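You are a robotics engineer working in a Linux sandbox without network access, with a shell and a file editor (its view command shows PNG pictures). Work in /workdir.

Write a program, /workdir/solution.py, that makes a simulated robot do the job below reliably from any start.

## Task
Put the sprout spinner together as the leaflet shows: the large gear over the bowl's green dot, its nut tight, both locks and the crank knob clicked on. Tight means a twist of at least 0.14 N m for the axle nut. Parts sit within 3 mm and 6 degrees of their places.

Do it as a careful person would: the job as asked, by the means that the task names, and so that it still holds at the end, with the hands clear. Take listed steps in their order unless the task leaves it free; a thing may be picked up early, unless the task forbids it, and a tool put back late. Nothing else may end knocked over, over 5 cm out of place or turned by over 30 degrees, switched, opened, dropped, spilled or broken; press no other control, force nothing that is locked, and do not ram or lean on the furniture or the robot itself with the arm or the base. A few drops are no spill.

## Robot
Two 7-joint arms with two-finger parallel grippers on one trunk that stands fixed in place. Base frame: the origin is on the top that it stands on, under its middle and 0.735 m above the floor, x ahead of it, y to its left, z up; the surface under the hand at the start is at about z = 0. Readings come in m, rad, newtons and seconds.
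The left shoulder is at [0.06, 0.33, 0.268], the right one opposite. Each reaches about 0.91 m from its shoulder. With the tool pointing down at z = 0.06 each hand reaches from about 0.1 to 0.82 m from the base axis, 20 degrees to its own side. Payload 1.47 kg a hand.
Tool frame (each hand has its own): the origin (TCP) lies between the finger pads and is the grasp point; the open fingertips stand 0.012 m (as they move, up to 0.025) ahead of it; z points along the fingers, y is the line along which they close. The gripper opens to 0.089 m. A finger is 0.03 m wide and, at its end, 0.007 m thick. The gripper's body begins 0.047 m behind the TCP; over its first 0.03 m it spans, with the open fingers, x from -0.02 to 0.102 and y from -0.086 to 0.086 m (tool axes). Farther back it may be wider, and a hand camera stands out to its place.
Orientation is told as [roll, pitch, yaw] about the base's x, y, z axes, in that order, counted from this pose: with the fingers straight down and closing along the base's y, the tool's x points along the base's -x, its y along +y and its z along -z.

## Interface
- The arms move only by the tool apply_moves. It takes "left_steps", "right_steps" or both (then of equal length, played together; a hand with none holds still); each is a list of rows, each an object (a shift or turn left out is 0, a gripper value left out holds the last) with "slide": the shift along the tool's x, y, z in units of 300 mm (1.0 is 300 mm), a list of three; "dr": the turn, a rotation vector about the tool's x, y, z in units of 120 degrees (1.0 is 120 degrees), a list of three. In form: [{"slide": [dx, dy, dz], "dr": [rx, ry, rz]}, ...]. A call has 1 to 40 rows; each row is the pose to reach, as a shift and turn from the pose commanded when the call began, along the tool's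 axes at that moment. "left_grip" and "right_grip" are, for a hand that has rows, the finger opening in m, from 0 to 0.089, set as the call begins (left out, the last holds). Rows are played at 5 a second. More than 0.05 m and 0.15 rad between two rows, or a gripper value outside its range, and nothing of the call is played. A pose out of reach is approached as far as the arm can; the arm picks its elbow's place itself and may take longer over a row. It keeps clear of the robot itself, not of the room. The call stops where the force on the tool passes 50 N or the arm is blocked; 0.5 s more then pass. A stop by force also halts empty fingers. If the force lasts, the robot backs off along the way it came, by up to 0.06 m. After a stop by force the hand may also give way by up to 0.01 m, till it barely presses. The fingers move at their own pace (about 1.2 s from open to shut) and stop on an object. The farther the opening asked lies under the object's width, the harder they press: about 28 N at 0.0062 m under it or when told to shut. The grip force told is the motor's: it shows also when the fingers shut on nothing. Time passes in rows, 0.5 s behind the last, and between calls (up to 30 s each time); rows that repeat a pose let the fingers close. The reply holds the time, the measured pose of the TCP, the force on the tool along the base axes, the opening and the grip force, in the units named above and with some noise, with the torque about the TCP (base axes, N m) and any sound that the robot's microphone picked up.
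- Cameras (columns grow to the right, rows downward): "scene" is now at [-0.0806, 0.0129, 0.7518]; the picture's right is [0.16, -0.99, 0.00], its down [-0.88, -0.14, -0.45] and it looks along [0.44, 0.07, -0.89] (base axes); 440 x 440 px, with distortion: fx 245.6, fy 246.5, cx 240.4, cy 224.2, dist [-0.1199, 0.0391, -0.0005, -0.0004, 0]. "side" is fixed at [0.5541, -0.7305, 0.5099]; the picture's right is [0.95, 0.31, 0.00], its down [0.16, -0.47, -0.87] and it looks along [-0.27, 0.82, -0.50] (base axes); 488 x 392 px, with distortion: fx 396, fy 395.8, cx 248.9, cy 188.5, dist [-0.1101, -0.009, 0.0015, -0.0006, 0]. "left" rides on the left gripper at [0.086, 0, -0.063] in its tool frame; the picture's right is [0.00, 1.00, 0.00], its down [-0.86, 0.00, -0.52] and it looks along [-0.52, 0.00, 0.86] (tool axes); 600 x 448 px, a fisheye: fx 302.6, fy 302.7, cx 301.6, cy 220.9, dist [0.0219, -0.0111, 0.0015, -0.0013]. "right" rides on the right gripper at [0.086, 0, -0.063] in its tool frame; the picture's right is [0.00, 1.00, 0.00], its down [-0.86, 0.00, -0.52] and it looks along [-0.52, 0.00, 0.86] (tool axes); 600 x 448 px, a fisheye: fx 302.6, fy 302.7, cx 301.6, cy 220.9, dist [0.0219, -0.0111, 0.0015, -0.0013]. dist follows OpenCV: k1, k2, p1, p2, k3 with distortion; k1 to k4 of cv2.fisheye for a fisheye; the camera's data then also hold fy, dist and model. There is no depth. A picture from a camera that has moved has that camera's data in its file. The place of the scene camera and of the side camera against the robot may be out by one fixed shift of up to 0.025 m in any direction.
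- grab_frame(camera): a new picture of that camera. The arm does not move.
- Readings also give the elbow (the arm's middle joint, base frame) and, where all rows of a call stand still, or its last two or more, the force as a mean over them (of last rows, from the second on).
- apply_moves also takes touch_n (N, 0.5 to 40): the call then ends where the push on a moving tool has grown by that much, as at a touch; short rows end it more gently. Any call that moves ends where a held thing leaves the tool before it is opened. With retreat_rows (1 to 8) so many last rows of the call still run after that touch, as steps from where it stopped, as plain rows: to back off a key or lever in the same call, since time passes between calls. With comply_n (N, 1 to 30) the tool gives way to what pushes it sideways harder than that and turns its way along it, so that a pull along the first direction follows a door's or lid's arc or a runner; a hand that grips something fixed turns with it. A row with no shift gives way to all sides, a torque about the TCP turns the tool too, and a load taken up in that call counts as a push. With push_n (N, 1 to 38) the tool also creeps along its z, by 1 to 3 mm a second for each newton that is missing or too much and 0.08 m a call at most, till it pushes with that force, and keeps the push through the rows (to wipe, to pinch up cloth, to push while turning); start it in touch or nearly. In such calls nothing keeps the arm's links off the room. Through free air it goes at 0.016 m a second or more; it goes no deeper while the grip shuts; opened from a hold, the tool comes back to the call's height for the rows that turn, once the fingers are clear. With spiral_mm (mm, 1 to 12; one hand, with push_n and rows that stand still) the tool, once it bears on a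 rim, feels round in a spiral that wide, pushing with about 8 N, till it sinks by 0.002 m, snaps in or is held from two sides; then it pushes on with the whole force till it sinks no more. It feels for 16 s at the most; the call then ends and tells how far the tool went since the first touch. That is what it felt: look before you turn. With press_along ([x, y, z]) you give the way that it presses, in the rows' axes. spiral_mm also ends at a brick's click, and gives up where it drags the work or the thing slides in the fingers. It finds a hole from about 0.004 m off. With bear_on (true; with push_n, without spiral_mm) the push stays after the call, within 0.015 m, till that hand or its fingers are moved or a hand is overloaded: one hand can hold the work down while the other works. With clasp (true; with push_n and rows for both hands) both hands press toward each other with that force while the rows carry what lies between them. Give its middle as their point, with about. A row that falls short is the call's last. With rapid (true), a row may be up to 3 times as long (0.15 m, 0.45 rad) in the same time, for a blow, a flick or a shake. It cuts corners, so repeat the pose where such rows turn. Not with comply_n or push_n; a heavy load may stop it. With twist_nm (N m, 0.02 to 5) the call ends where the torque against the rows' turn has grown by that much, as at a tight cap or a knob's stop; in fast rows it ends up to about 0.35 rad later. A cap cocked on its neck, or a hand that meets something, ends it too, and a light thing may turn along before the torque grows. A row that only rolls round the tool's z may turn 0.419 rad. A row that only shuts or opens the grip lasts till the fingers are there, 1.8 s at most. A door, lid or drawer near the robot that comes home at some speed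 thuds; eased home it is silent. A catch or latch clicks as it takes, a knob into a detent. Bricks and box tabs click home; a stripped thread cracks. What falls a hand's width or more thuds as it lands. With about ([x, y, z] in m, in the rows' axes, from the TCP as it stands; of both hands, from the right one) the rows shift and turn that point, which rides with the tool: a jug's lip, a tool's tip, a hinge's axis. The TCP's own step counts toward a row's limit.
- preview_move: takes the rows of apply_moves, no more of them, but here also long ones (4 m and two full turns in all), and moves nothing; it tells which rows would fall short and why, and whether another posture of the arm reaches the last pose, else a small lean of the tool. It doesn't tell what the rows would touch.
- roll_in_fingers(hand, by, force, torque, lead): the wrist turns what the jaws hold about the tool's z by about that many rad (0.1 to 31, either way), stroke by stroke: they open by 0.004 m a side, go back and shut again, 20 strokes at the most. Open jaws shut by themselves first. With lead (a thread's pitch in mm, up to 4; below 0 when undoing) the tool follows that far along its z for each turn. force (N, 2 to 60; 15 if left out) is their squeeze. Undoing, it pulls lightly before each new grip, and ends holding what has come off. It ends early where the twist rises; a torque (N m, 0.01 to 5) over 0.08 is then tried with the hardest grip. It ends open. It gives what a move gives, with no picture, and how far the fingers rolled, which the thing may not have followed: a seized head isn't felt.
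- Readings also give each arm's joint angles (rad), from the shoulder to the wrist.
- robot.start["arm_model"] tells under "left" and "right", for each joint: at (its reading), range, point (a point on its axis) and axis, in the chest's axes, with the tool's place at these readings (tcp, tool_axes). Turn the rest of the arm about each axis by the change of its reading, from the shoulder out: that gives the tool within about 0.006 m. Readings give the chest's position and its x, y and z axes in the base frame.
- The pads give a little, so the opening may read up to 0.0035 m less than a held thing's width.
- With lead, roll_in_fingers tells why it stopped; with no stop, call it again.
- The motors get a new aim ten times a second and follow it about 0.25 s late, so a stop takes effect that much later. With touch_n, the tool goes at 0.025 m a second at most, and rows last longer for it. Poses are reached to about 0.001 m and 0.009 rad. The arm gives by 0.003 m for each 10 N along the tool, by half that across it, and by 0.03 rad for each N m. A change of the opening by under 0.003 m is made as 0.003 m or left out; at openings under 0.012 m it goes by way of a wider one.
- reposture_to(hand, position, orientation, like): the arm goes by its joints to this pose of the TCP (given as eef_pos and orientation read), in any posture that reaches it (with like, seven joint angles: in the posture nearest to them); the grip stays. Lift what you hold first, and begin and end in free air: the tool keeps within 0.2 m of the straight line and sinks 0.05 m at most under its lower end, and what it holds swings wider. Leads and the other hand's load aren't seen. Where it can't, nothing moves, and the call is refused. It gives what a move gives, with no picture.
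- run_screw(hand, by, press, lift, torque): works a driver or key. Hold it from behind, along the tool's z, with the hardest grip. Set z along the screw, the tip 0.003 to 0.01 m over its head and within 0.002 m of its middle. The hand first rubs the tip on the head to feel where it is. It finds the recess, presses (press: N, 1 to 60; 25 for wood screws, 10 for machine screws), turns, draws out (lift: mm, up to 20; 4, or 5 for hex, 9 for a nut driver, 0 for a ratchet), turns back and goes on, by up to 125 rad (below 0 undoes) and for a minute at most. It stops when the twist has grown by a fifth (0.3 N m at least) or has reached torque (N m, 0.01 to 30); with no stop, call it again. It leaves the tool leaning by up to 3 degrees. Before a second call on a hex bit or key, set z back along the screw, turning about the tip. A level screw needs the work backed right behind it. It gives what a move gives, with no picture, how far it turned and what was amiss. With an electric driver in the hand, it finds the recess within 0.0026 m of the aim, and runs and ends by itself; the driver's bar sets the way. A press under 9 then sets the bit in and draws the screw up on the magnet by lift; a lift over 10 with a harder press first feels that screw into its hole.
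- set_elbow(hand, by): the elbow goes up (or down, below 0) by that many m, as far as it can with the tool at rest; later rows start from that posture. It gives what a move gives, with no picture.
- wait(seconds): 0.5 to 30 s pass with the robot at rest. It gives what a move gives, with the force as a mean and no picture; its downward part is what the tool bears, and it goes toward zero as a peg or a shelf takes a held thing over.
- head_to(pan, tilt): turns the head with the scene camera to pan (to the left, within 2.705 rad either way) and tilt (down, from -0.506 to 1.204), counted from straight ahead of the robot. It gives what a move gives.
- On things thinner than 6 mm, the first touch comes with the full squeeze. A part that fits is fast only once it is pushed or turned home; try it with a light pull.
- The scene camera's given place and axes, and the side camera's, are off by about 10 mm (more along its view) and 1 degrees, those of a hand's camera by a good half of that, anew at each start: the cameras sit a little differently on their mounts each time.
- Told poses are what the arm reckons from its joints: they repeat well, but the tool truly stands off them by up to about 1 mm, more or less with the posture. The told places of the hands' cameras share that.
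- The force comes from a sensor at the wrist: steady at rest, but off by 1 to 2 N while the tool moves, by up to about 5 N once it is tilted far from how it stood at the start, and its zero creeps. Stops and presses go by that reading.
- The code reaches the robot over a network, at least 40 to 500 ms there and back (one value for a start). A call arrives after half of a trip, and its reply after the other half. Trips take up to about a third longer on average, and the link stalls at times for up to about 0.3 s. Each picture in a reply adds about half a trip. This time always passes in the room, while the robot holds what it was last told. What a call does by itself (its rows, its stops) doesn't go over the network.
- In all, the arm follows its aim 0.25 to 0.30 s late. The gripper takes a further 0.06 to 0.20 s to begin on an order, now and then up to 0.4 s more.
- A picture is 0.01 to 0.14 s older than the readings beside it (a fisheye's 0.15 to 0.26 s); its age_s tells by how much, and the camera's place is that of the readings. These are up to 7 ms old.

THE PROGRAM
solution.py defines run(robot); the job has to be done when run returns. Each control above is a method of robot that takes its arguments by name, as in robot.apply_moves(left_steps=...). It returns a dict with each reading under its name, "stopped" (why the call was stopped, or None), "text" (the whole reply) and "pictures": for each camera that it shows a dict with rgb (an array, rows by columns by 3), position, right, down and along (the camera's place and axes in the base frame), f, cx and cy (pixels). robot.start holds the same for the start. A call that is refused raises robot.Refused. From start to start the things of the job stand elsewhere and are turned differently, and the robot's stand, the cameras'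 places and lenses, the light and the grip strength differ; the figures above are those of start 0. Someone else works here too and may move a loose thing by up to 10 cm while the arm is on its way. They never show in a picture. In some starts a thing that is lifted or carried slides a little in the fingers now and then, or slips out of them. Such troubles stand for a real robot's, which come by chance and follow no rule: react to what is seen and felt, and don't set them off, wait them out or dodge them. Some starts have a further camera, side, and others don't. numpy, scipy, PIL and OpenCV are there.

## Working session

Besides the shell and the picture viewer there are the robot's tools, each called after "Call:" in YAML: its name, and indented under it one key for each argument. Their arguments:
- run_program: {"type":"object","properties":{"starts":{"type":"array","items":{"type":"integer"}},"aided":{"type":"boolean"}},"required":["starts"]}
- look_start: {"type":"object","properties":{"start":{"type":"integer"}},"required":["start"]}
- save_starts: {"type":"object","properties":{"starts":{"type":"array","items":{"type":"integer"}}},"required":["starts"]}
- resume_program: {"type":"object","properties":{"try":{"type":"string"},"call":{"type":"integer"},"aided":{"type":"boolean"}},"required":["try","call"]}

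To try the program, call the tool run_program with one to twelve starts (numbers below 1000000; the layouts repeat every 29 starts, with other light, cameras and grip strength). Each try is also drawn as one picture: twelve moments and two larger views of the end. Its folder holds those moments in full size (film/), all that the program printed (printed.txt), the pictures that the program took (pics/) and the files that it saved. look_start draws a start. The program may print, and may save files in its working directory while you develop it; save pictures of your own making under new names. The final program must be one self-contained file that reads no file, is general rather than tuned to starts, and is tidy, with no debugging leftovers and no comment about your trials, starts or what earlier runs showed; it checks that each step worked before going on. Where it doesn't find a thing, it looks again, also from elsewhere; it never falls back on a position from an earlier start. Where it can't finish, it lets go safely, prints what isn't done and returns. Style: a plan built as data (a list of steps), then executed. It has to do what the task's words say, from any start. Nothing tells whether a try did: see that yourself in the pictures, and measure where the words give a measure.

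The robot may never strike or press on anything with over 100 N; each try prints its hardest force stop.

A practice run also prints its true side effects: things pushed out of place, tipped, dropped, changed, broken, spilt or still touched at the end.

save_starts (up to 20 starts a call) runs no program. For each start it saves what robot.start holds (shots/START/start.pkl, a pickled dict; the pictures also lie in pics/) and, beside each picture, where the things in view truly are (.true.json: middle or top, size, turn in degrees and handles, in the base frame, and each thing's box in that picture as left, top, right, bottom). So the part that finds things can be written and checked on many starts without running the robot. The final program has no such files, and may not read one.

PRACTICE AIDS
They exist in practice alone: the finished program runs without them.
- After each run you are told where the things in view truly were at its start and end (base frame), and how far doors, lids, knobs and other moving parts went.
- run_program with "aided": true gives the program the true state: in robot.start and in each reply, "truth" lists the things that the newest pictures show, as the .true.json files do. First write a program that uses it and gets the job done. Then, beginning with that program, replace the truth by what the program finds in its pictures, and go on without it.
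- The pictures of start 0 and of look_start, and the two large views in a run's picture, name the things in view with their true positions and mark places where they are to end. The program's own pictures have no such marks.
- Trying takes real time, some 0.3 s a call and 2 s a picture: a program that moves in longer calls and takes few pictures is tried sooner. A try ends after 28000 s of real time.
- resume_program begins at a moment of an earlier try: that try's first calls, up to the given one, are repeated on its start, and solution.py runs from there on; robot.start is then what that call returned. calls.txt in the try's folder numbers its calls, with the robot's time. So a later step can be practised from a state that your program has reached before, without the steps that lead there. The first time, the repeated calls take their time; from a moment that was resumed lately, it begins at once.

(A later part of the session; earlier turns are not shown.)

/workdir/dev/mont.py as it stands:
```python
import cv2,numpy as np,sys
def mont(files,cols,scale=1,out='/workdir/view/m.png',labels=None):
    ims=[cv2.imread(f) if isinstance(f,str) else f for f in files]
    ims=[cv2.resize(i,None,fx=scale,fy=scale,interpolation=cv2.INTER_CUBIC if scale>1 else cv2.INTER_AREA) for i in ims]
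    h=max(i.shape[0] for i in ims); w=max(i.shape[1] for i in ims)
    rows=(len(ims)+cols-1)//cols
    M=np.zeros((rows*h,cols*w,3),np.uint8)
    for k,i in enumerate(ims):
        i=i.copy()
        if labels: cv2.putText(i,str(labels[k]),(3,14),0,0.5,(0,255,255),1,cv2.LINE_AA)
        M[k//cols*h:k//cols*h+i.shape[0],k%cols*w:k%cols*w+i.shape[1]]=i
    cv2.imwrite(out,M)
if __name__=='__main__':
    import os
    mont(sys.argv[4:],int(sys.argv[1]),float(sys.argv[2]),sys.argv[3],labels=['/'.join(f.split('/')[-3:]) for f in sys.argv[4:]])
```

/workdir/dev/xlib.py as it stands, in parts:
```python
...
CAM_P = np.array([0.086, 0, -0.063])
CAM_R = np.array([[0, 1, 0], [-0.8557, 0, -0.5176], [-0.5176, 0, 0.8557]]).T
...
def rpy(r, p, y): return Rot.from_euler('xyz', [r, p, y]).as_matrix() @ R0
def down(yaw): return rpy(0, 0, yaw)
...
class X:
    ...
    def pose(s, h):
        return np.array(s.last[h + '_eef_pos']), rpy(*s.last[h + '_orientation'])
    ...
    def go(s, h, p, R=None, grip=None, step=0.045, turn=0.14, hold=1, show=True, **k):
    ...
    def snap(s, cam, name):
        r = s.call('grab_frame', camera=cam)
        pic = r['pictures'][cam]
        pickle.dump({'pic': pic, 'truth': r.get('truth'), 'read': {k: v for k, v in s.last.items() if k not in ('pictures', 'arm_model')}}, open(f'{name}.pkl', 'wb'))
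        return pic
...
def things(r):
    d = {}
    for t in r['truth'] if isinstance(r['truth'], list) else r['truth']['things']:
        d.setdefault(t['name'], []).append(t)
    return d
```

```bash
cd /workdir; ls runs/003_start0 runs/003_start0/pics; head -c 2500 runs/003_start0/printed.txt; cat runs/003_start0/calls.txt | head -8; cat > dev/pv.py <<'E'
import sys,pickle,cv2,numpy as np
sys.path.insert(0,'/workdir/dev')
from mont import mont
# pv.py cols scale out flip files
cols,scale,out,flip=int(sys.argv[1]),float(sys.argv[2]),sys.argv[3],sys.argv[4]
ims=[]
for f in sys.argv[5:]:
    im=pickle.load(open(f,'rb'))['pic']['rgb'][:,:,::-1].copy()
    if ',' in flip:
        x0,y0,x1,y1=map(int,flip.split(',')); im=im[y0:y1,x0:x1]
    if flip=='1': im=im[::-1,::-1]
    ims.append(np.ascontiguousarray(im))
mont(ims,cols,scale,out,labels=[f.split('/')[-1][:-4] for f in sys.argv[5:]])
E
cd runs/003_start0; python3 ../../dev/pv.py 3 1 /workdir/view/m.png 1 leaf_0_0.pkl leaf_0_1.pkl leaf_0_2.pkl leaf_1_2.pkl leaf_1_1.pkl leaf_1_0.pkl leaf_2_{0,1,2}.pkl
```

```text
runs/003_start0:
calls.txt
film
film.png
leaf_0_0.pkl
leaf_0_1.pkl
leaf_0_2.pkl
leaf_1_0.pkl
leaf_1_1.pkl
leaf_1_2.pkl
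leaf_2_0.pkl
leaf_2_1.pkl
leaf_2_2.pkl
leaf_all.pkl
pics
printed.txt
solution.py

runs/003_start0/pics:
000_left.json
000_left.png
000_right.json
000_right.png
000_scene.json
000_scene.png
000_side.json
000_side.png
003_right.json
003_right.png
006_right.json
006_right.png
008_right.json
008_right.png
010_right.json
010_right.png
013_right.json
013_right.png
015_right.json
015_right.png
017_right.json
017_right.png
020_right.json
020_right.png
022_right.json
022_right.png
024_right.json
024_right.png
027_scene.json
027_scene.png
<class 'list'> [{'name': 'spinner bowl', 'centre': [0.293, 0.073, 0.052], 'size': [0.206, 0.158, 0.103], 'yaw': -105.0, 'tilt': 0, 'foot_top_z': [0.0, 0.103]}, {'name': 'spinner basket', 'centre': [0.29, 0.355, 0.04], 'size': [0.134, 0.134, 0.06], 'yaw': 76.0, 'tilt': 0, 'foot_top_z': [0.01, 0.07]}, {'name': 'drive disc', 'centre': [0.438, 0.525, 0.033], 'size': [0.134, 0.134, 0.046], 'yaw': -84.0, 'tilt': 0, 'foot_top_z': [0.01, 0.056]}, {'name': 'spinner lid', 'centre': [0.385, -0.193, 0.024], 'size': [0.206, 0.158, 0.029], 'yaw': -92.0, 'tilt': 0, 'foot_top_z': [0.01, 0.039]}, {'name': 'small gear', 'cent
['Refused', 'start']
t=1.5 right pos [0.33, 0.0193, 0.3598] ori [-0.004, -0.4, 0.001] F [0.3, -0.4, 0.3] M [0.04, 0.06, 0.02] gap 0.0888 gf 0.1 q [0.777, -0.309, 0.26, 2.058, -0.286, 1.189, -2.028] stop=None err [ 0.  -0.7 -0.2]
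    TEXT ["right joints allow a turn about the tool's z of: [5.76, -1.047]"]
t=3.4 right pos [0.5052, 0.0697, 0.2679] ori [0.0, -0.399, -0.002] F [-0.5, 0.1, 0.1] M [-0.01, -0.06, -0.01] gap 0.0888 gf 0.0 q [0.665, 0.215, 0.175, 1.763, -0.414, 0.93, -2.101] stop=None err [ 0.   0.7 -0.1]
    TEXT ["right joints allow a turn about the tool's z of: [5.236, -0.873]"]
t=5.6 right pos [0.6091, 0.1916, 0.2618] ori [0.004, -0.401, -0.002] F [-0.2, -0.3, 0.3] M [0.03, 0.01, 0.02] gap 0.0888 gf 0.1 q [0.826, 1.073, 0.112, 0.408, -0.405, 1.4, -2.257] stop=None err [-7.2 -7.4  0.3]
    TEXT ['right hand out of reach, approached as far as the arm can: row 4 (row 4: the arm is stretched; short by 0.01 m and 0.0 rad)', "right joints allow a turn about the tool's z of: [5.411, -0.698]"]
t=7.7 right pos [0.6165, 0.0687, 0.2616] ori [0.002, -0.4, 0.006] F [-0.3, -0.2, 0.3] M [0.02, -0.01, 0.01] gap 0.0888 gf 0.1 q [0.545, 0.51, 0.201, 1.374, -0.421, 0.991, -2.258] stop=None err [ 0.2 -0.3  0.1]
    TEXT ["right joints allow a turn about the tool's z of: [5.934, -0.873]"]
t=9.6 right pos [0.6158, -0.0611, 0.2624] ori [0.0, -0.399, -0.005] F [0.0, 0.2, 0.3] M [-0.03, 0.03, -0.02] gap 0.0888 gf 0.1 q [0.332, 0.237, 0.192, 1.772, -0.332, 0.81, -2.435] stop=None err [-0.5 -0.1  0.9]
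    TEXT ["right joints allow a turn about the tool's z of: [6.283, -0.698]"]
t=11.2 right pos [0.5708, -0.0609, 0.1952] ori [-0.002, -0.4, 0.002] F [-0.2, -0.3, 0.2] M [0.04, -0.01, 0.01] gap 0.0888 gf 0.0 q [0.351, 0.185, 0.19, 2.033, -0.412, 0.618, -2.311] stop=None err [ 0.1  0.1 -0.6]
    TEXT ["right joints allow a turn about the tool's z of: [6.283, -0.698]"]
t=131 1.5 s apply_moves
2 3.4 s apply_moves
3 3.5 s grab_frame
4 5.6 s apply_moves
5 5.7 s grab_frame
6 7.7 s apply_moves
7 7.8 s grab_frame
8 9.6 s apply_moves
```

View /workdir/view/m.png

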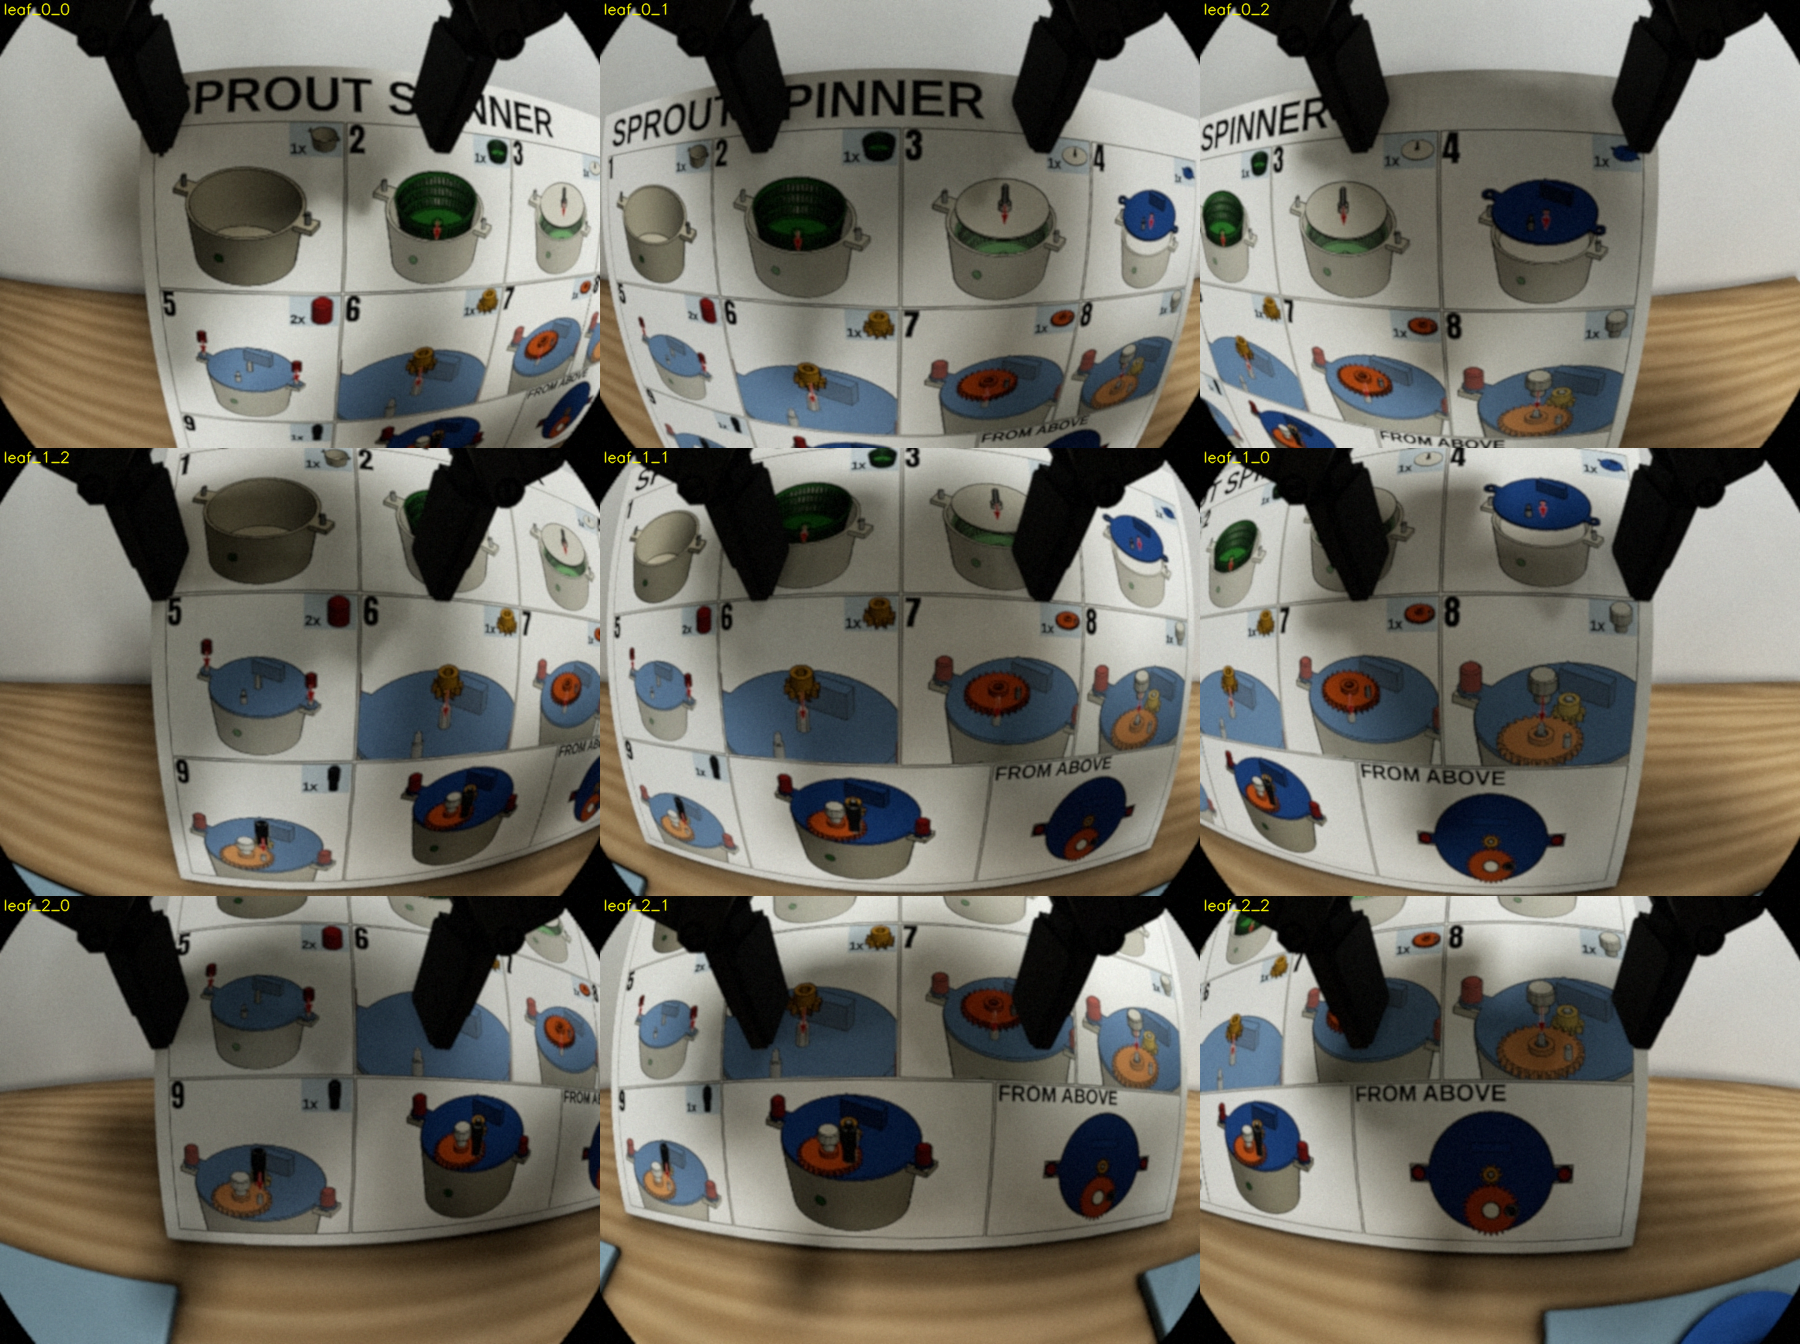

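```bash
cd /workdir; cat > dev/e2.py <<'E'
def run(robot):
    x = X(robot)
    T = things(robot.start)
    def orbit(h, name, c, dist, views, zsafe=0.2):
        c = np.array(c)
        for i, (pitch, yaw) in enumerate(views):
            R = rpy(0, pitch, yaw)
            cam = c - dist * (R @ CAM_R[:, 2])
            p = cam - R @ CAM_P
            print(name, i, p)
            if i == 0:
                p0, Ra = x.pose(h)
                x.go(h, [p0[0], p0[1], max(p0[2], zsafe)], show=False)
                x.go(h, [p[0], p[1], max(p[2], zsafe)], R, show=False)
            x.go(h, p, R)
            x.snap(h, f'{name}_{i}')
    x.go('left', [0.35, 0.5, 0.3])
    b = T['spinner bowl'][0]['centre']
    orbit('right', 'bowl', [b[0], b[1], 0.06], 0.2, [(0.54, 0), (0.2, 0), (0, 0.7), (0, -0.7)], 0.25)
    orbit('right', 'lid', [0.385, -0.193, 0.02], 0.17, [(0.54, 0), (0, 0), (0, 1.0), (0, -1.2)])
    orbit('right', 'nut', [0.326, -0.377, 0.013], 0.13, [(0.54, 0), (0, 0), (-0.3, -0.6)])
    orbit('right', 'lock', [0.212, -0.284, 0.02], 0.13, [(0.54, 1.2), (0, 1.57), (-0.3, 1.57)])
    orbit('right', 'knob', [0.208, -0.236, 0.02], 0.13, [(0.54, 1.2), (0, 1.57), (-0.3, 1.57)])
    orbit('right', 'lgear', [0.198, -0.144, 0.02], 0.13, [(0.54, 1.2), (0, 1.57), (-0.3, 1.57)])
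    x.go('right', [0.3, -0.2, 0.25], down(0))
    orbit('left', 'disc', [0.438, 0.525, 0.035], 0.15, [(0.54, 0), (0, 0), (-0.3, 0), (0, 0.8)])
    orbit('left', 'basket', [0.29, 0.355, 0.04], 0.18, [(0.54, 0), (0, 0), (0, -1)])
    orbit('left', 'sgear', [0.304, 0.23, 0.01], 0.21, [(0.54, 0), (0, 0)])
E
cat dev/xlib.py dev/e2.py > solution.py
cat > dev/geo.py <<'E'
import numpy as np, cv2, pickle
def proj(pic,P):
    P=np.asarray(P,float); A=np.array([pic['right'],pic['down'],pic['along']])
    q=(P-pic['position'])@A.T
    d=pic['dist']
    if pic['model']=='fisheye':
        r=np.hypot(q[...,0],q[...,1]); th=np.arctan2(r,q[...,2]); t2=th*th
        td=th*(1+t2*(d[0]+t2*(d[1]+t2*(d[2]+t2*d[3])))); s=td/np.maximum(r,1e-12)
        x,y=q[...,0]*s,q[...,1]*s
    else:
        a,b=q[...,0]/q[...,2],q[...,1]/q[...,2]; r2=a*a+b*b; k=1+r2*(d[0]+r2*(d[1]+r2*d[4]))
        x=a*k+2*d[2]*a*b+d[3]*(r2+2*a*a); y=b*k+d[2]*(r2+2*b*b)+2*d[3]*a*b
    return np.stack([pic['f']*x+pic['cx'],pic['fy']*y+pic['cy']],-1)
def ortho(pic,c,u,v,w,h,res):
    a=(np.arange(int(w/res))-w/res/2+.5)*res; b=(np.arange(int(h/res))-h/res/2+.5)*res
    P=np.asarray(c)+a[None,:,None]*np.asarray(u)+b[:,None,None]*np.asarray(v)
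    m=proj(pic,P).astype(np.float32)
    return cv2.remap(pic['rgb'],m[...,0],m[...,1],cv2.INTER_CUBIC)
def load(f): return pickle.load(open(f,'rb'))['pic']
E
python3 - <<'E'
import sys; sys.path.insert(0,'/workdir/dev')
from geo import *; from mont import mont
def crop(f,x,y,s=80):
    im=load(f'/workdir/runs/003_start0/{f}.pkl')['rgb'][::-1,::-1,::-1]
    c=im[max(0,y-s):y+s,max(0,x-s):x+s].astype(np.float32); c=255*np.clip(c/np.percentile(c,98),0,1)**0.7
    return np.ascontiguousarray(c.astype(np.uint8))
mont([crop('leaf_0_0',245,215),crop('leaf_0_1',200,220),crop('leaf_0_1',405,220),crop('leaf_0_2',340,220),crop('leaf_1_2',260,230),crop('leaf_1_1',215,225),crop('leaf_1_1',405,230),crop('leaf_1_0',350,230),crop('leaf_2_0',270,265),crop('leaf_2_1',250,265),crop('leaf_2_2',290,270)],4,2.8)
E
```

```text
(no output)
```

View /workdir/view/m.png

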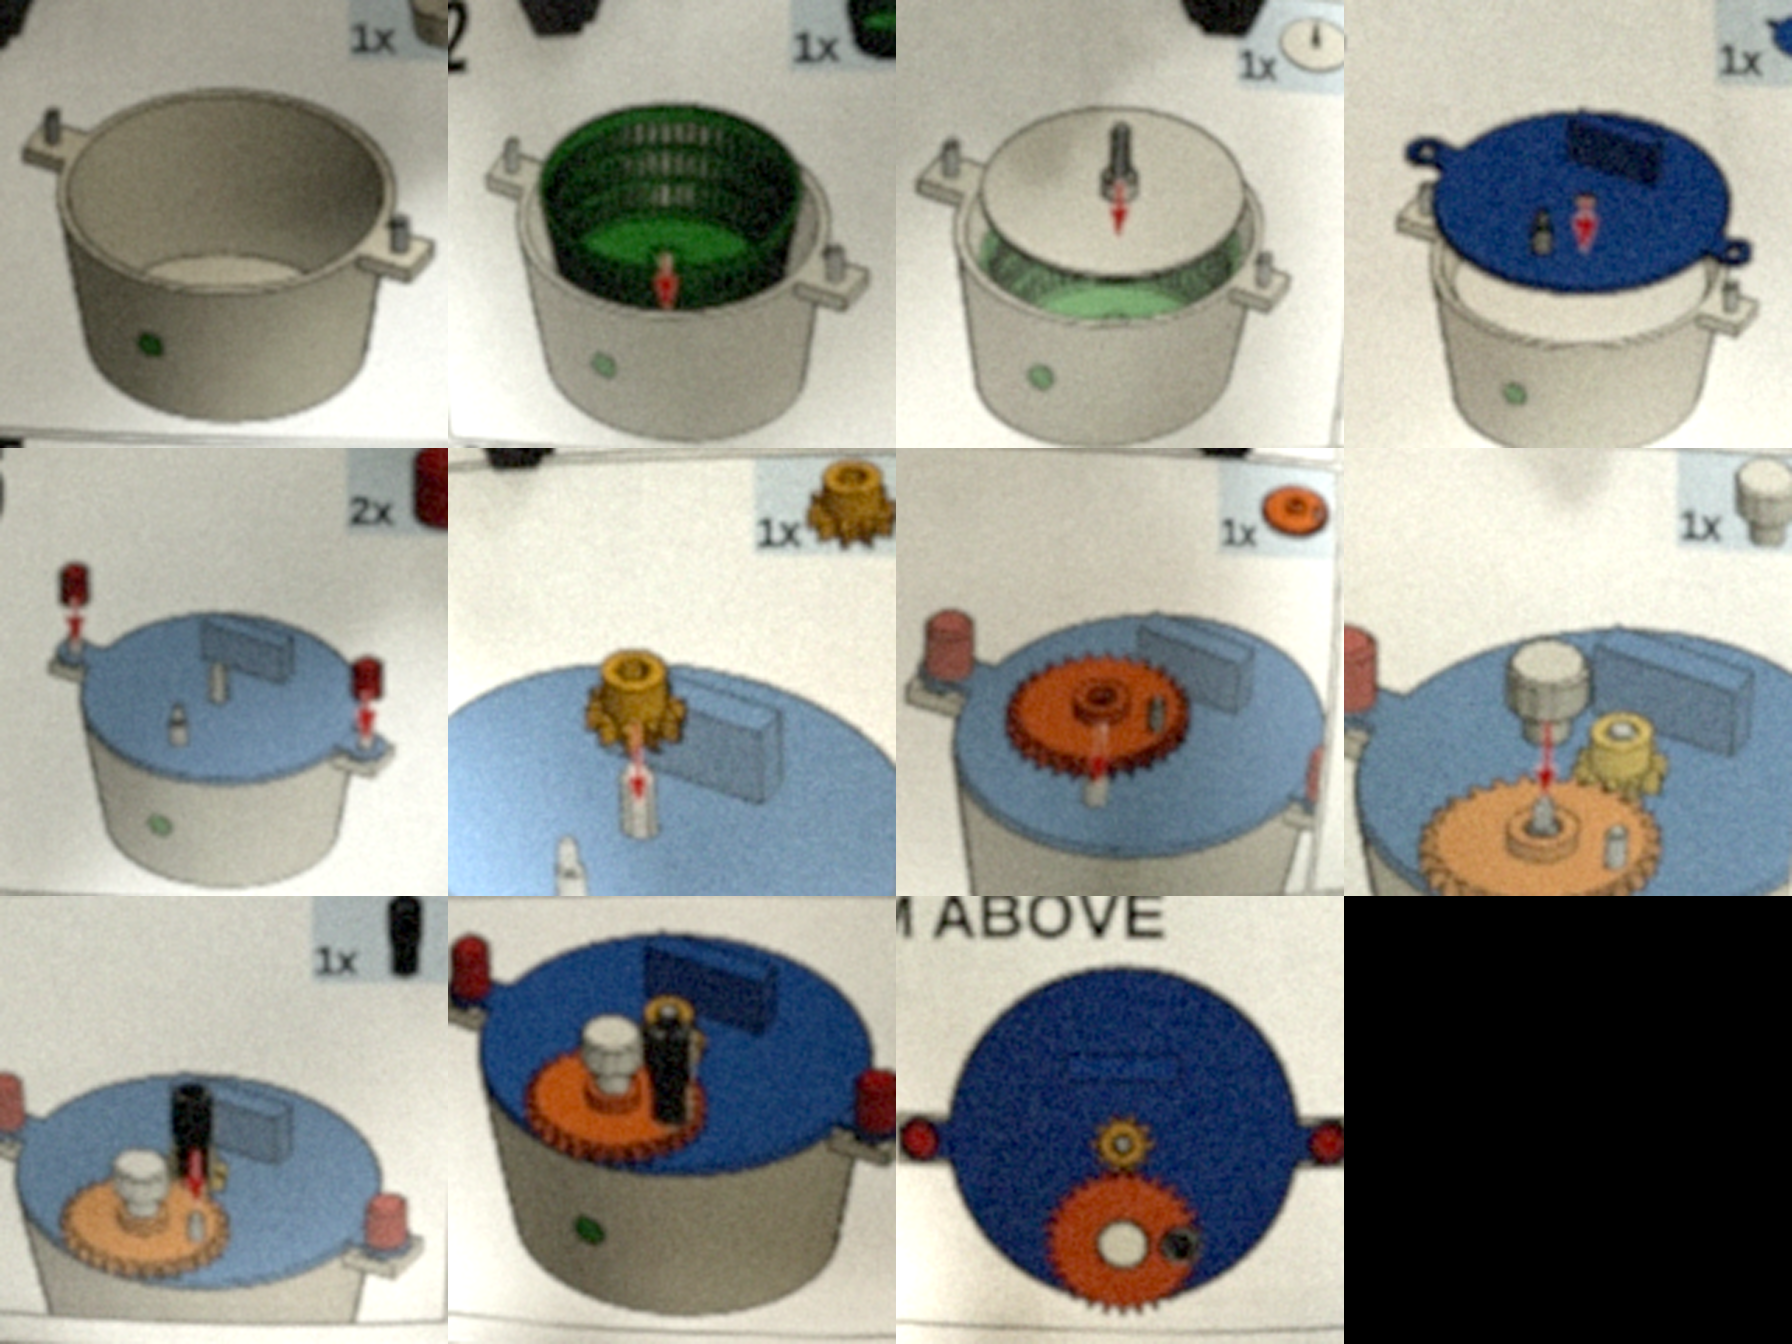

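Call:
run_program:
  starts: [0]
  aided: true

```text
start 0: the program ran to its end; ended at 100 s after 78 calls; force stops 0; side effects: none; picture: runs/004_start0/film.png
truly, at the start (base frame, m): spinner bowl middle [0.293, 0.073, 0.052], turned -105.0 degrees; spinner basket middle [0.29, 0.355, 0.04], turned 76.0 degrees; drive disc middle [0.438, 0.525, 0.033], turned -84.0 degrees; spinner lid middle [0.385, -0.193, 0.024], turned -92.0 degrees; small gear middle [0.304, 0.23, 0.01], turned 129.0 degrees; large gear middle [0.198, -0.144, 0.021], turned -102.0 degrees; lid lock middle [0.165, 0.459, 0.01], turned -115.0 degrees; lid lock middle [0.212, -0.284, 0.02], turned 116.0 degrees; axle nut middle [0.326, -0.377, 0.013], turned -43.0 degrees; black crank knob middle [0.208, -0.236, 0.02], turned -7.0 degrees; spinner parts board middle [0.34, 0.4, 0.005], turned -90.0 degrees; sprout spinner leaflet middle [0.615, 0.069, 0.133], turned -91.0 degrees; spinner parts board middle [0.325, -0.211, 0.005], turned -92.0 degrees
truly, at the end (base frame, m): spinner bowl middle [0.293, 0.073, 0.052], turned -105.0 degrees; spinner basket middle [0.29, 0.355, 0.04], turned 76.0 degrees; drive disc middle [0.438, 0.525, 0.033], turned -84.0 degrees; spinner lid middle [0.385, -0.193, 0.024], turned -92.0 degrees; small gear middle [0.304, 0.23, 0.01], turned 129.0 degrees; large gear middle [0.198, -0.144, 0.021], turned -102.0 degrees; lid lock middle [0.165, 0.459, 0.01], turned -115.0 degrees; lid lock middle [0.212, -0.284, 0.02], turned 116.0 degrees; axle nut middle [0.326, -0.377, 0.013], turned -43.0 degrees; black crank knob middle [0.208, -0.236, 0.02], turned -7.0 degrees; spinner parts board middle [0.34, 0.4, 0.005], turned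 -90.0 degrees; spinner parts board middle [0.325, -0.211, 0.005], turned -92.0 degrees; sprout spinner leaflet middle [0.615, 0.069, 0.133], turned -91.0 degrees; napkin middle [0.281, -0.494, 0.022], its own corners [[0.389, -0.496, 0.006], [0.291, -0.458, 0.001], [0.171, -0.468, 0.001], [0.261, -0.552, 0.001]], 16% lying open
, 0.1] M [-0.04, 0.0, 0.0] gap 0.0888 gf 0.0 q [-0.757, 0.079, 0.29, 2.354, -0.033, 0.712, 2.695] stop=None err [-0.1  0.6  0.2]
    TEXT ["left joints allow a turn about the tool's z of: [5.76, -0.349]"]
disc 2 [0.42667289 0.525      0.09990657]
t=77.2 left pos [0.4272, 0.5246, 0.1001] ori [-0.003, -0.298, -0.002] F [0.9, -0.4, 0.5] M [0.05, 0.15, 0.0] gap 0.0888 gf 0.0 q [-0.75, -0.08, 0.253, 2.63, 0.478, 0.365, 2.215] stop=None err [ 0.5 -0.4  0.2]
    TEXT ["left joints allow a turn about the tool's z of: [5.236, -0.873]"]
disc 3 [0.44382447 0.5309971  0.100355  ]
t=81.5 left pos [0.4439, 0.5312, 0.0999] ori [0.0, -0.002, 0.806] F [-0.1, 0.1, 0.1] M [-0.03, -0.02, 0.0] gap 0.0888 gf 0.0 q [-2.21, -1.07, 1.529, 2.257, 1.15, 1.29, 2.674] stop=None err [ 0.1  0.2 -0.5]
    TEXT ["left joints allow a turn about the tool's z of: [6.283, -0.349]"]
basket 0 [0.33065169 0.355      0.12175912]
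t=86.9 left pos [0.3305, 0.3543, 0.1215] ori [0.001, 0.545, 0.0] F [-1.8, 1.1, -0.1] M [-0.17, -0.21, 0.12] gap 0.0888 gf 0.1 q [-1.682, -1.035, 1.449, 2.351, 0.693, 1.653, 2.33] stop=None err [-0.2 -0.7 -0.3]
    TEXT ["left joints allow a turn about the tool's z of: [6.109, -1.222]"]
basket 1 [0.282832 0.355    0.131026]
t=89.2 left pos [0.2832, 0.3557, 0.1316] ori [-0.002, -0.003, -0.002] F [-0.1, 0.1, 0.1] M [-0.02, -0.02, -0.01] gap 0.0888 gf 0.0 q [-0.974, -1.182, 0.88, 2.922, 0.829, 1.323, 2.339] stop=None err [0.4 0.7 0.6]
    TEXT ["left joints allow a turn about the tool's z of: [6.283, 0.0]"]
basket 2 [0.28612711 0.36103166 0.131026  ]
t=92.0 left pos [0.286, 0.3604, 0.1307] ori [-0.003, 0.0, -0.998] F [-0.1, 0.0, 0.2] M [-0.01, -0.01, -0.01] gap 0.0888 gf 0.0 q [-0.824, -0.997, 0.738, 2.934, 0.665, 1.161, 1.473] stop=None err [-0.1 -0.6 -0.3]
    TEXT ["left joints allow a turn about the tool's z of: [6.109, -1.222]"]
sgear 0 [0.34453157 0.23       0.12176086]
t=97.5 left pos [0.3445, 0.2299, 0.1217] ori [0.0, 0.541, -0.002] F [-1.9, 1.1, 0.0] M [-0.17, -0.24, 0.11] gap 0.0888 gf 0.1 q [-1.463, -0.951, 1.503, 2.253, 0.777, 1.719, 2.656] stop=None err [-0.  -0.1 -0.1]
    TEXT ["left joints allow a turn about the tool's z of: [6.283, -0.873]"]
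sgear 1 [0.281304 0.23     0.126697]
t=99.5 left pos [0.2815, 0.2301, 0.1274] ori [-0.002, -0.002, 0.002] F [-0.2, -0.1, 0.1] M [0.0, -0.04, 0.0] gap 0.0888 gf 0.0 q [-0.668, -1.333, 1.051, 2.848, 1.012, 1.484, 2.728] stop=None err [0.2 0.1 0.7]
    TEXT ["left joints allow a turn about the tool's z of: [6.283, -0.349]"]
```

```bash
cd /workdir/runs/004_start0; python3 ../../dev/pv.py 3 1 /workdir/view/m.png 0 bowl_{0,1,2,3}.pkl lid_{0,1,2,3}.pkl basket_1.pkl;  python3 ../../dev/pv.py 4 2.2 /workdir/view/m2.png 200,140,400,300 nut_*.pkl lock_*.pkl knob_*.pkl lgear_*.pkl disc_*.pkl sgear_*.pkl basket_{0,2}.pkl; grep -a -E "stop=[^N]|reach" printed.txt | cut -c1-400
```

```text
    TEXT ['right hand out of reach, approached as far as the arm can: row 4 (row 4: joint 2, 7 at its end (1 is at the shoulder); short by 0.003 m and 0.052 rad)', "right joints allow a turn about the tool's z of: [6.283, 0.0]"]
    TEXT ['right hand out of reach, approached as far as the arm can: row 1 (row 1: joint 2, 7 at its end (1 is at the shoulder); short by 0.006 m and 0.105 rad)', "right joints allow a turn about the tool's z of: [6.283, 0.0]"]
    TEXT ['right hand out of reach, approached as far as the arm can: row 1 (row 1: joint 2, 7 at its end (1 is at the shoulder); short by 0.006 m and 0.105 rad)', "right joints allow a turn about the tool's z of: [6.283, 0.0]"]
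    TEXT ['right hand out of reach, approached as far as the arm can: row 3 (row 3: joint 2, 7 at its end (1 is at the shoulder); short by 0.003 m and 0.052 rad)', "right joints allow a turn about the tool's z of: [6.109, 0.0]"]
```

View /workdir/view/m.png

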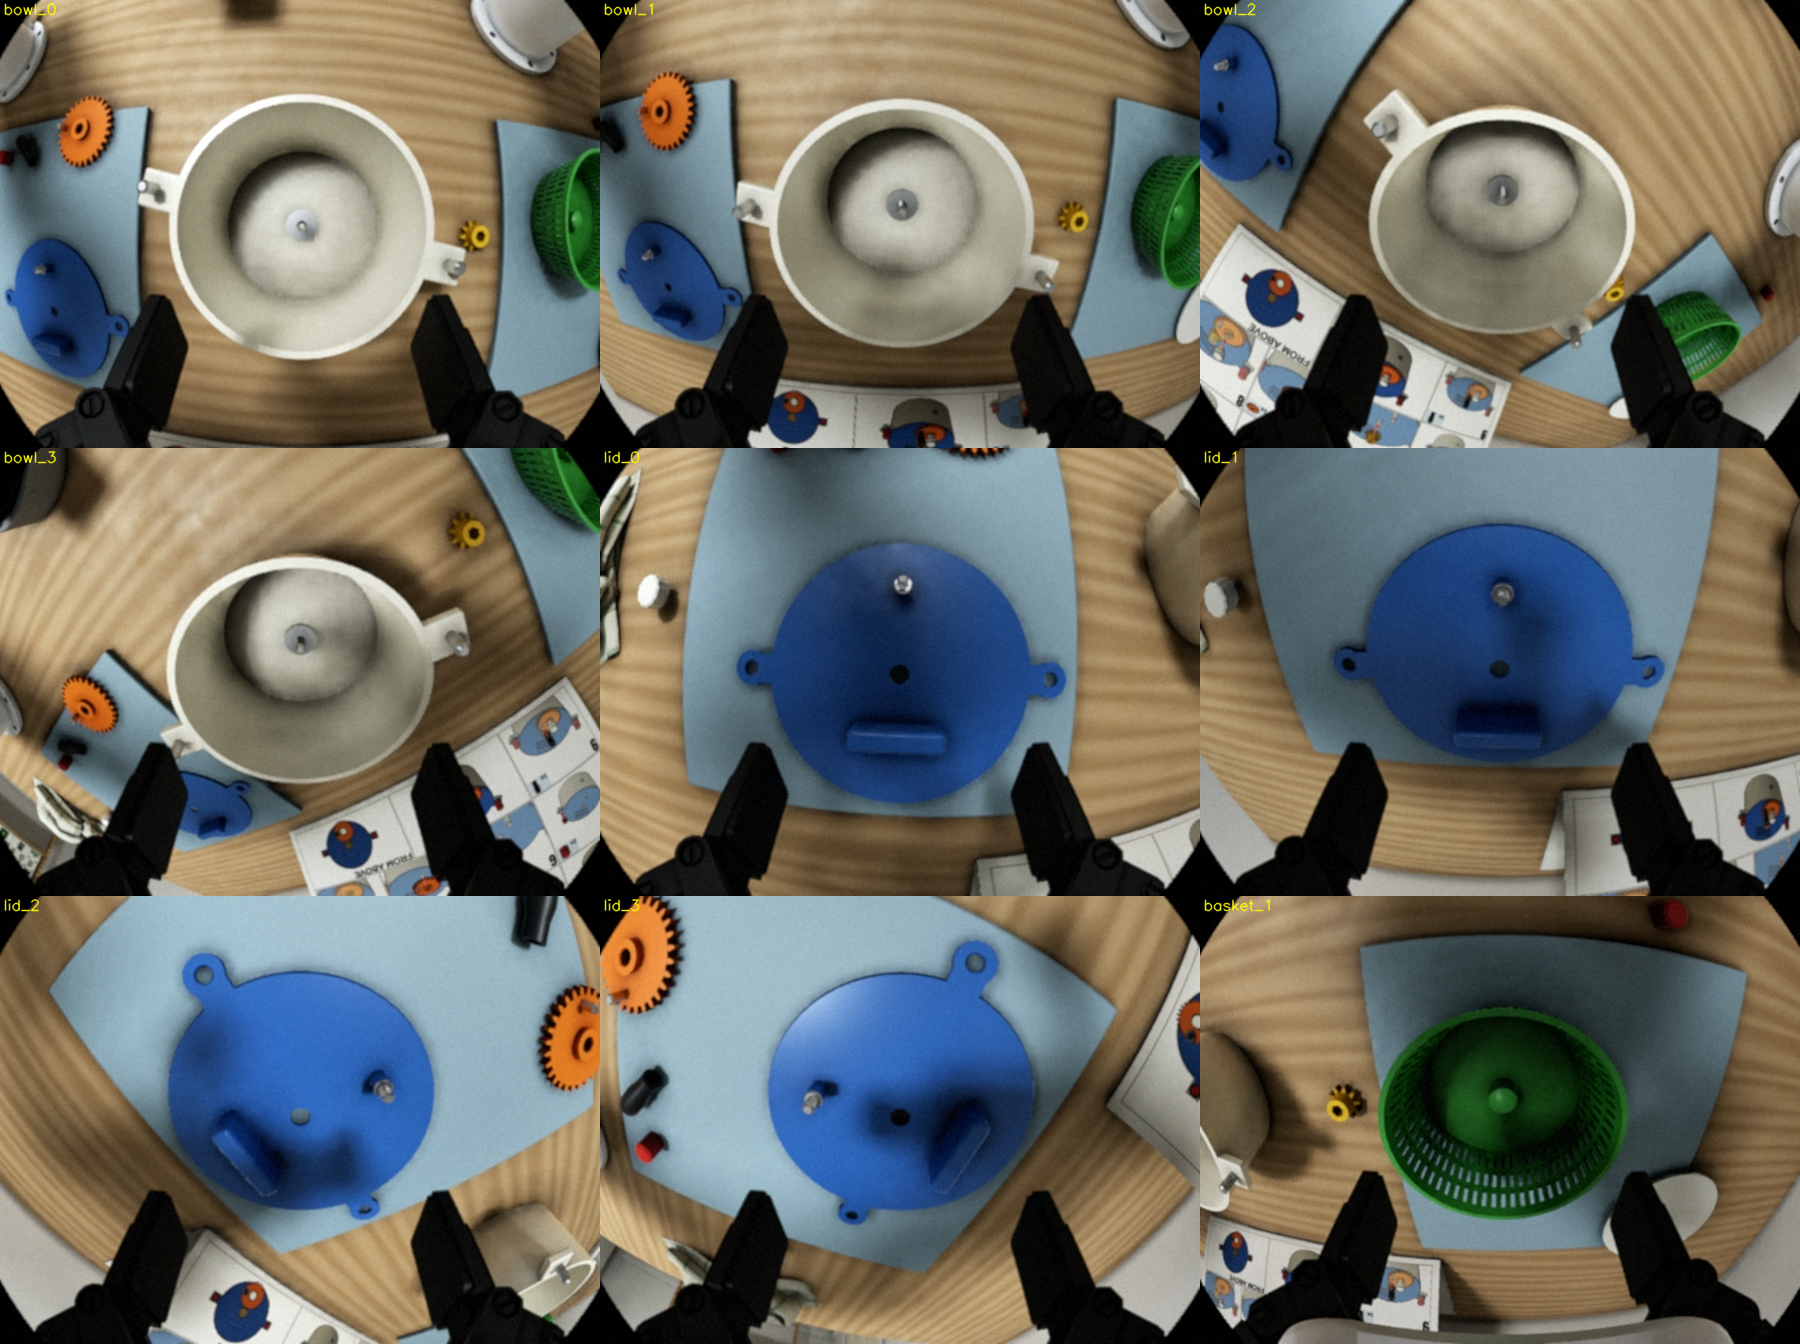

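View /workdir/view/m2.png

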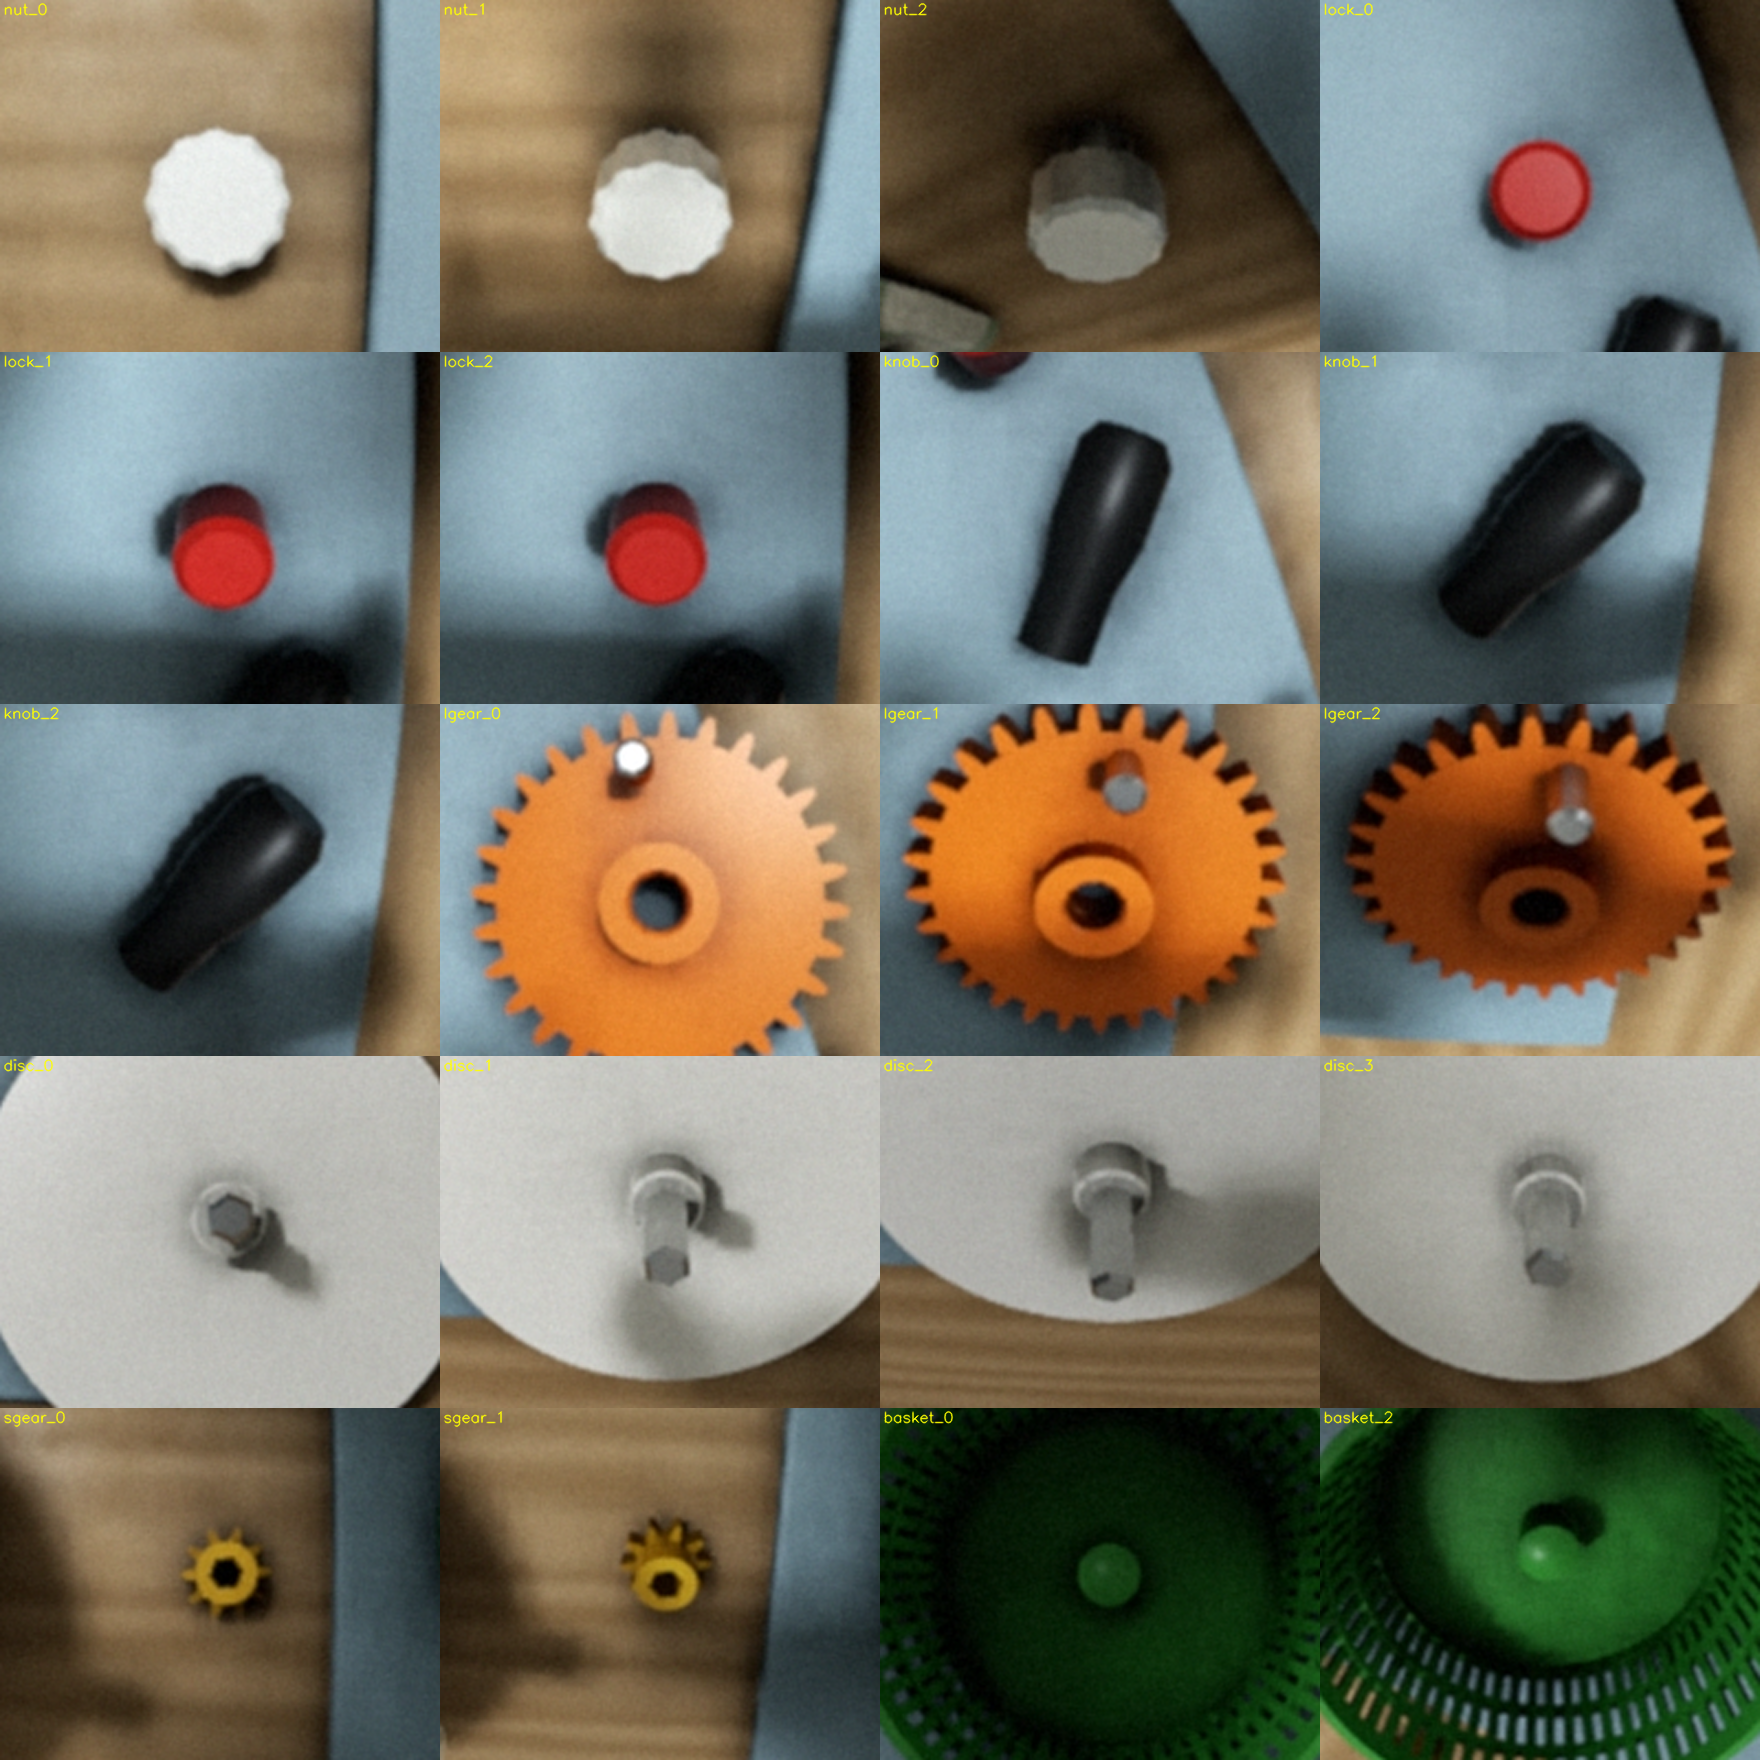

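```bash
cd /workdir; python3 - <<'E'
import sys,glob; sys.path.insert(0,'dev')
from xlib import *
np.set_printoptions(precision=4,suppress=True,linewidth=200)
def mount(rd,h,pic):
    p=np.array(rd[h+'_eef_pos']);R=rpy(*rd[h+'_orientation'])
    C=np.array([pic['right'],pic['down'],pic['along']]).T
    return R.T@(pic['position']-p)*1000, Rot.from_matrix(R.T@C@CAM_R.T).as_rotvec()*1000
for s in range(6):
    st=pickle.load(open(f'shots/{s}/start.pkl','rb'))
    print(s,*[np.round(np.concatenate(mount(st,h,st['pictures'][h])),1) for h in('left','right')])
for f in sorted(glob.glob('runs/004_start0/*.pkl'))[::2]:
    d=pickle.load(open(f,'rb'))
    h='left' if any(k in f for k in('disc','basket','sgear')) else 'right'
    print(f[16:],h,np.round(np.concatenate(mount(d['read'],h,d['pic'])),1),d['pic']['age_s'])
E
```

```text
0 [ 86.5  -0.8 -65.1  -0.3   0.   -0.4] [ 85.6   0.7 -63.4   0.7  -0.1  -0.5]
1 [ 85.9   0.6 -65.3   0.5   2.1  -0.7] [ 86.3  -1.  -63.5   1.9   2.2  -0.9]
2 [ 85.8   0.7 -65.2  -0.7   1.1   0. ] [ 87.2  -0.2 -63.3   0.7   2.4   0.8]
3 [ 85.8  -0.4 -64.4  -1.3   1.9   0.3] [ 86.5   0.5 -63.2  -1.    1.4   1. ]
4 [ 86.5   0.1 -64.1   0.2  -0.4  -0.1] [ 85.9  -0.2 -63.6  -1.    0.2   0.8]
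5 [ 86.1   0.6 -64.6  -0.1   3.4  -1.4] [ 86.2  -0.7 -63.5   0.    3.4  -0.7]
basket_0.pkl left [ 87.4  -0.6 -64.4  -0.5  -1.3   0.4] 0.232
basket_2.pkl left [ 85.8  -0.3 -64.7   0.2   0.5   0.4] 0.213
bowl_1.pkl right [ 85.7   0.8 -63.6  -0.2  -0.3   1.4] 0.184
bowl_3.pkl right [ 86.1   1.  -62.9  -0.7   0.5   0.2] 0.185
disc_1.pkl left [ 86.5  -0.9 -64.9   0.6  -0.9  -0.1] 0.217
disc_3.pkl left [ 86.8   0.  -65.2   1.2  -0.3  -0.2] 0.218
knob_1.pkl right [ 85.1  -0.7 -63.4  -0.1   3.4   0.4] 0.181
lgear_0.pkl right [ 85.7  -0.2 -63.5   0.3  -0.5   0.4] 0.169
lgear_2.pkl right [ 85.3  -0.4 -63.2   0.7   1.   -0.2] 0.176
lid_1.pkl right [ 85.3   0.5 -63.6   1.4   1.2  -0.5] 0.182
lid_3.pkl right [ 86.8   0.5 -63.5  -2.1  -0.3  -0.3] 0.173
lock_1.pkl right [ 85.5  -0.3 -63.4   1.4   3.1  -1. ] 0.193
nut_0.pkl right [ 86.    0.7 -63.5  -0.4  -1.9   0. ] 0.168
nut_2.pkl right [ 86.1   0.9 -63.2  -1.7   0.2  -0.5] 0.192
sgear_1.pkl left [ 86.3  -0.4 -64.9  -0.1   0.2   1.5] 0.238
```

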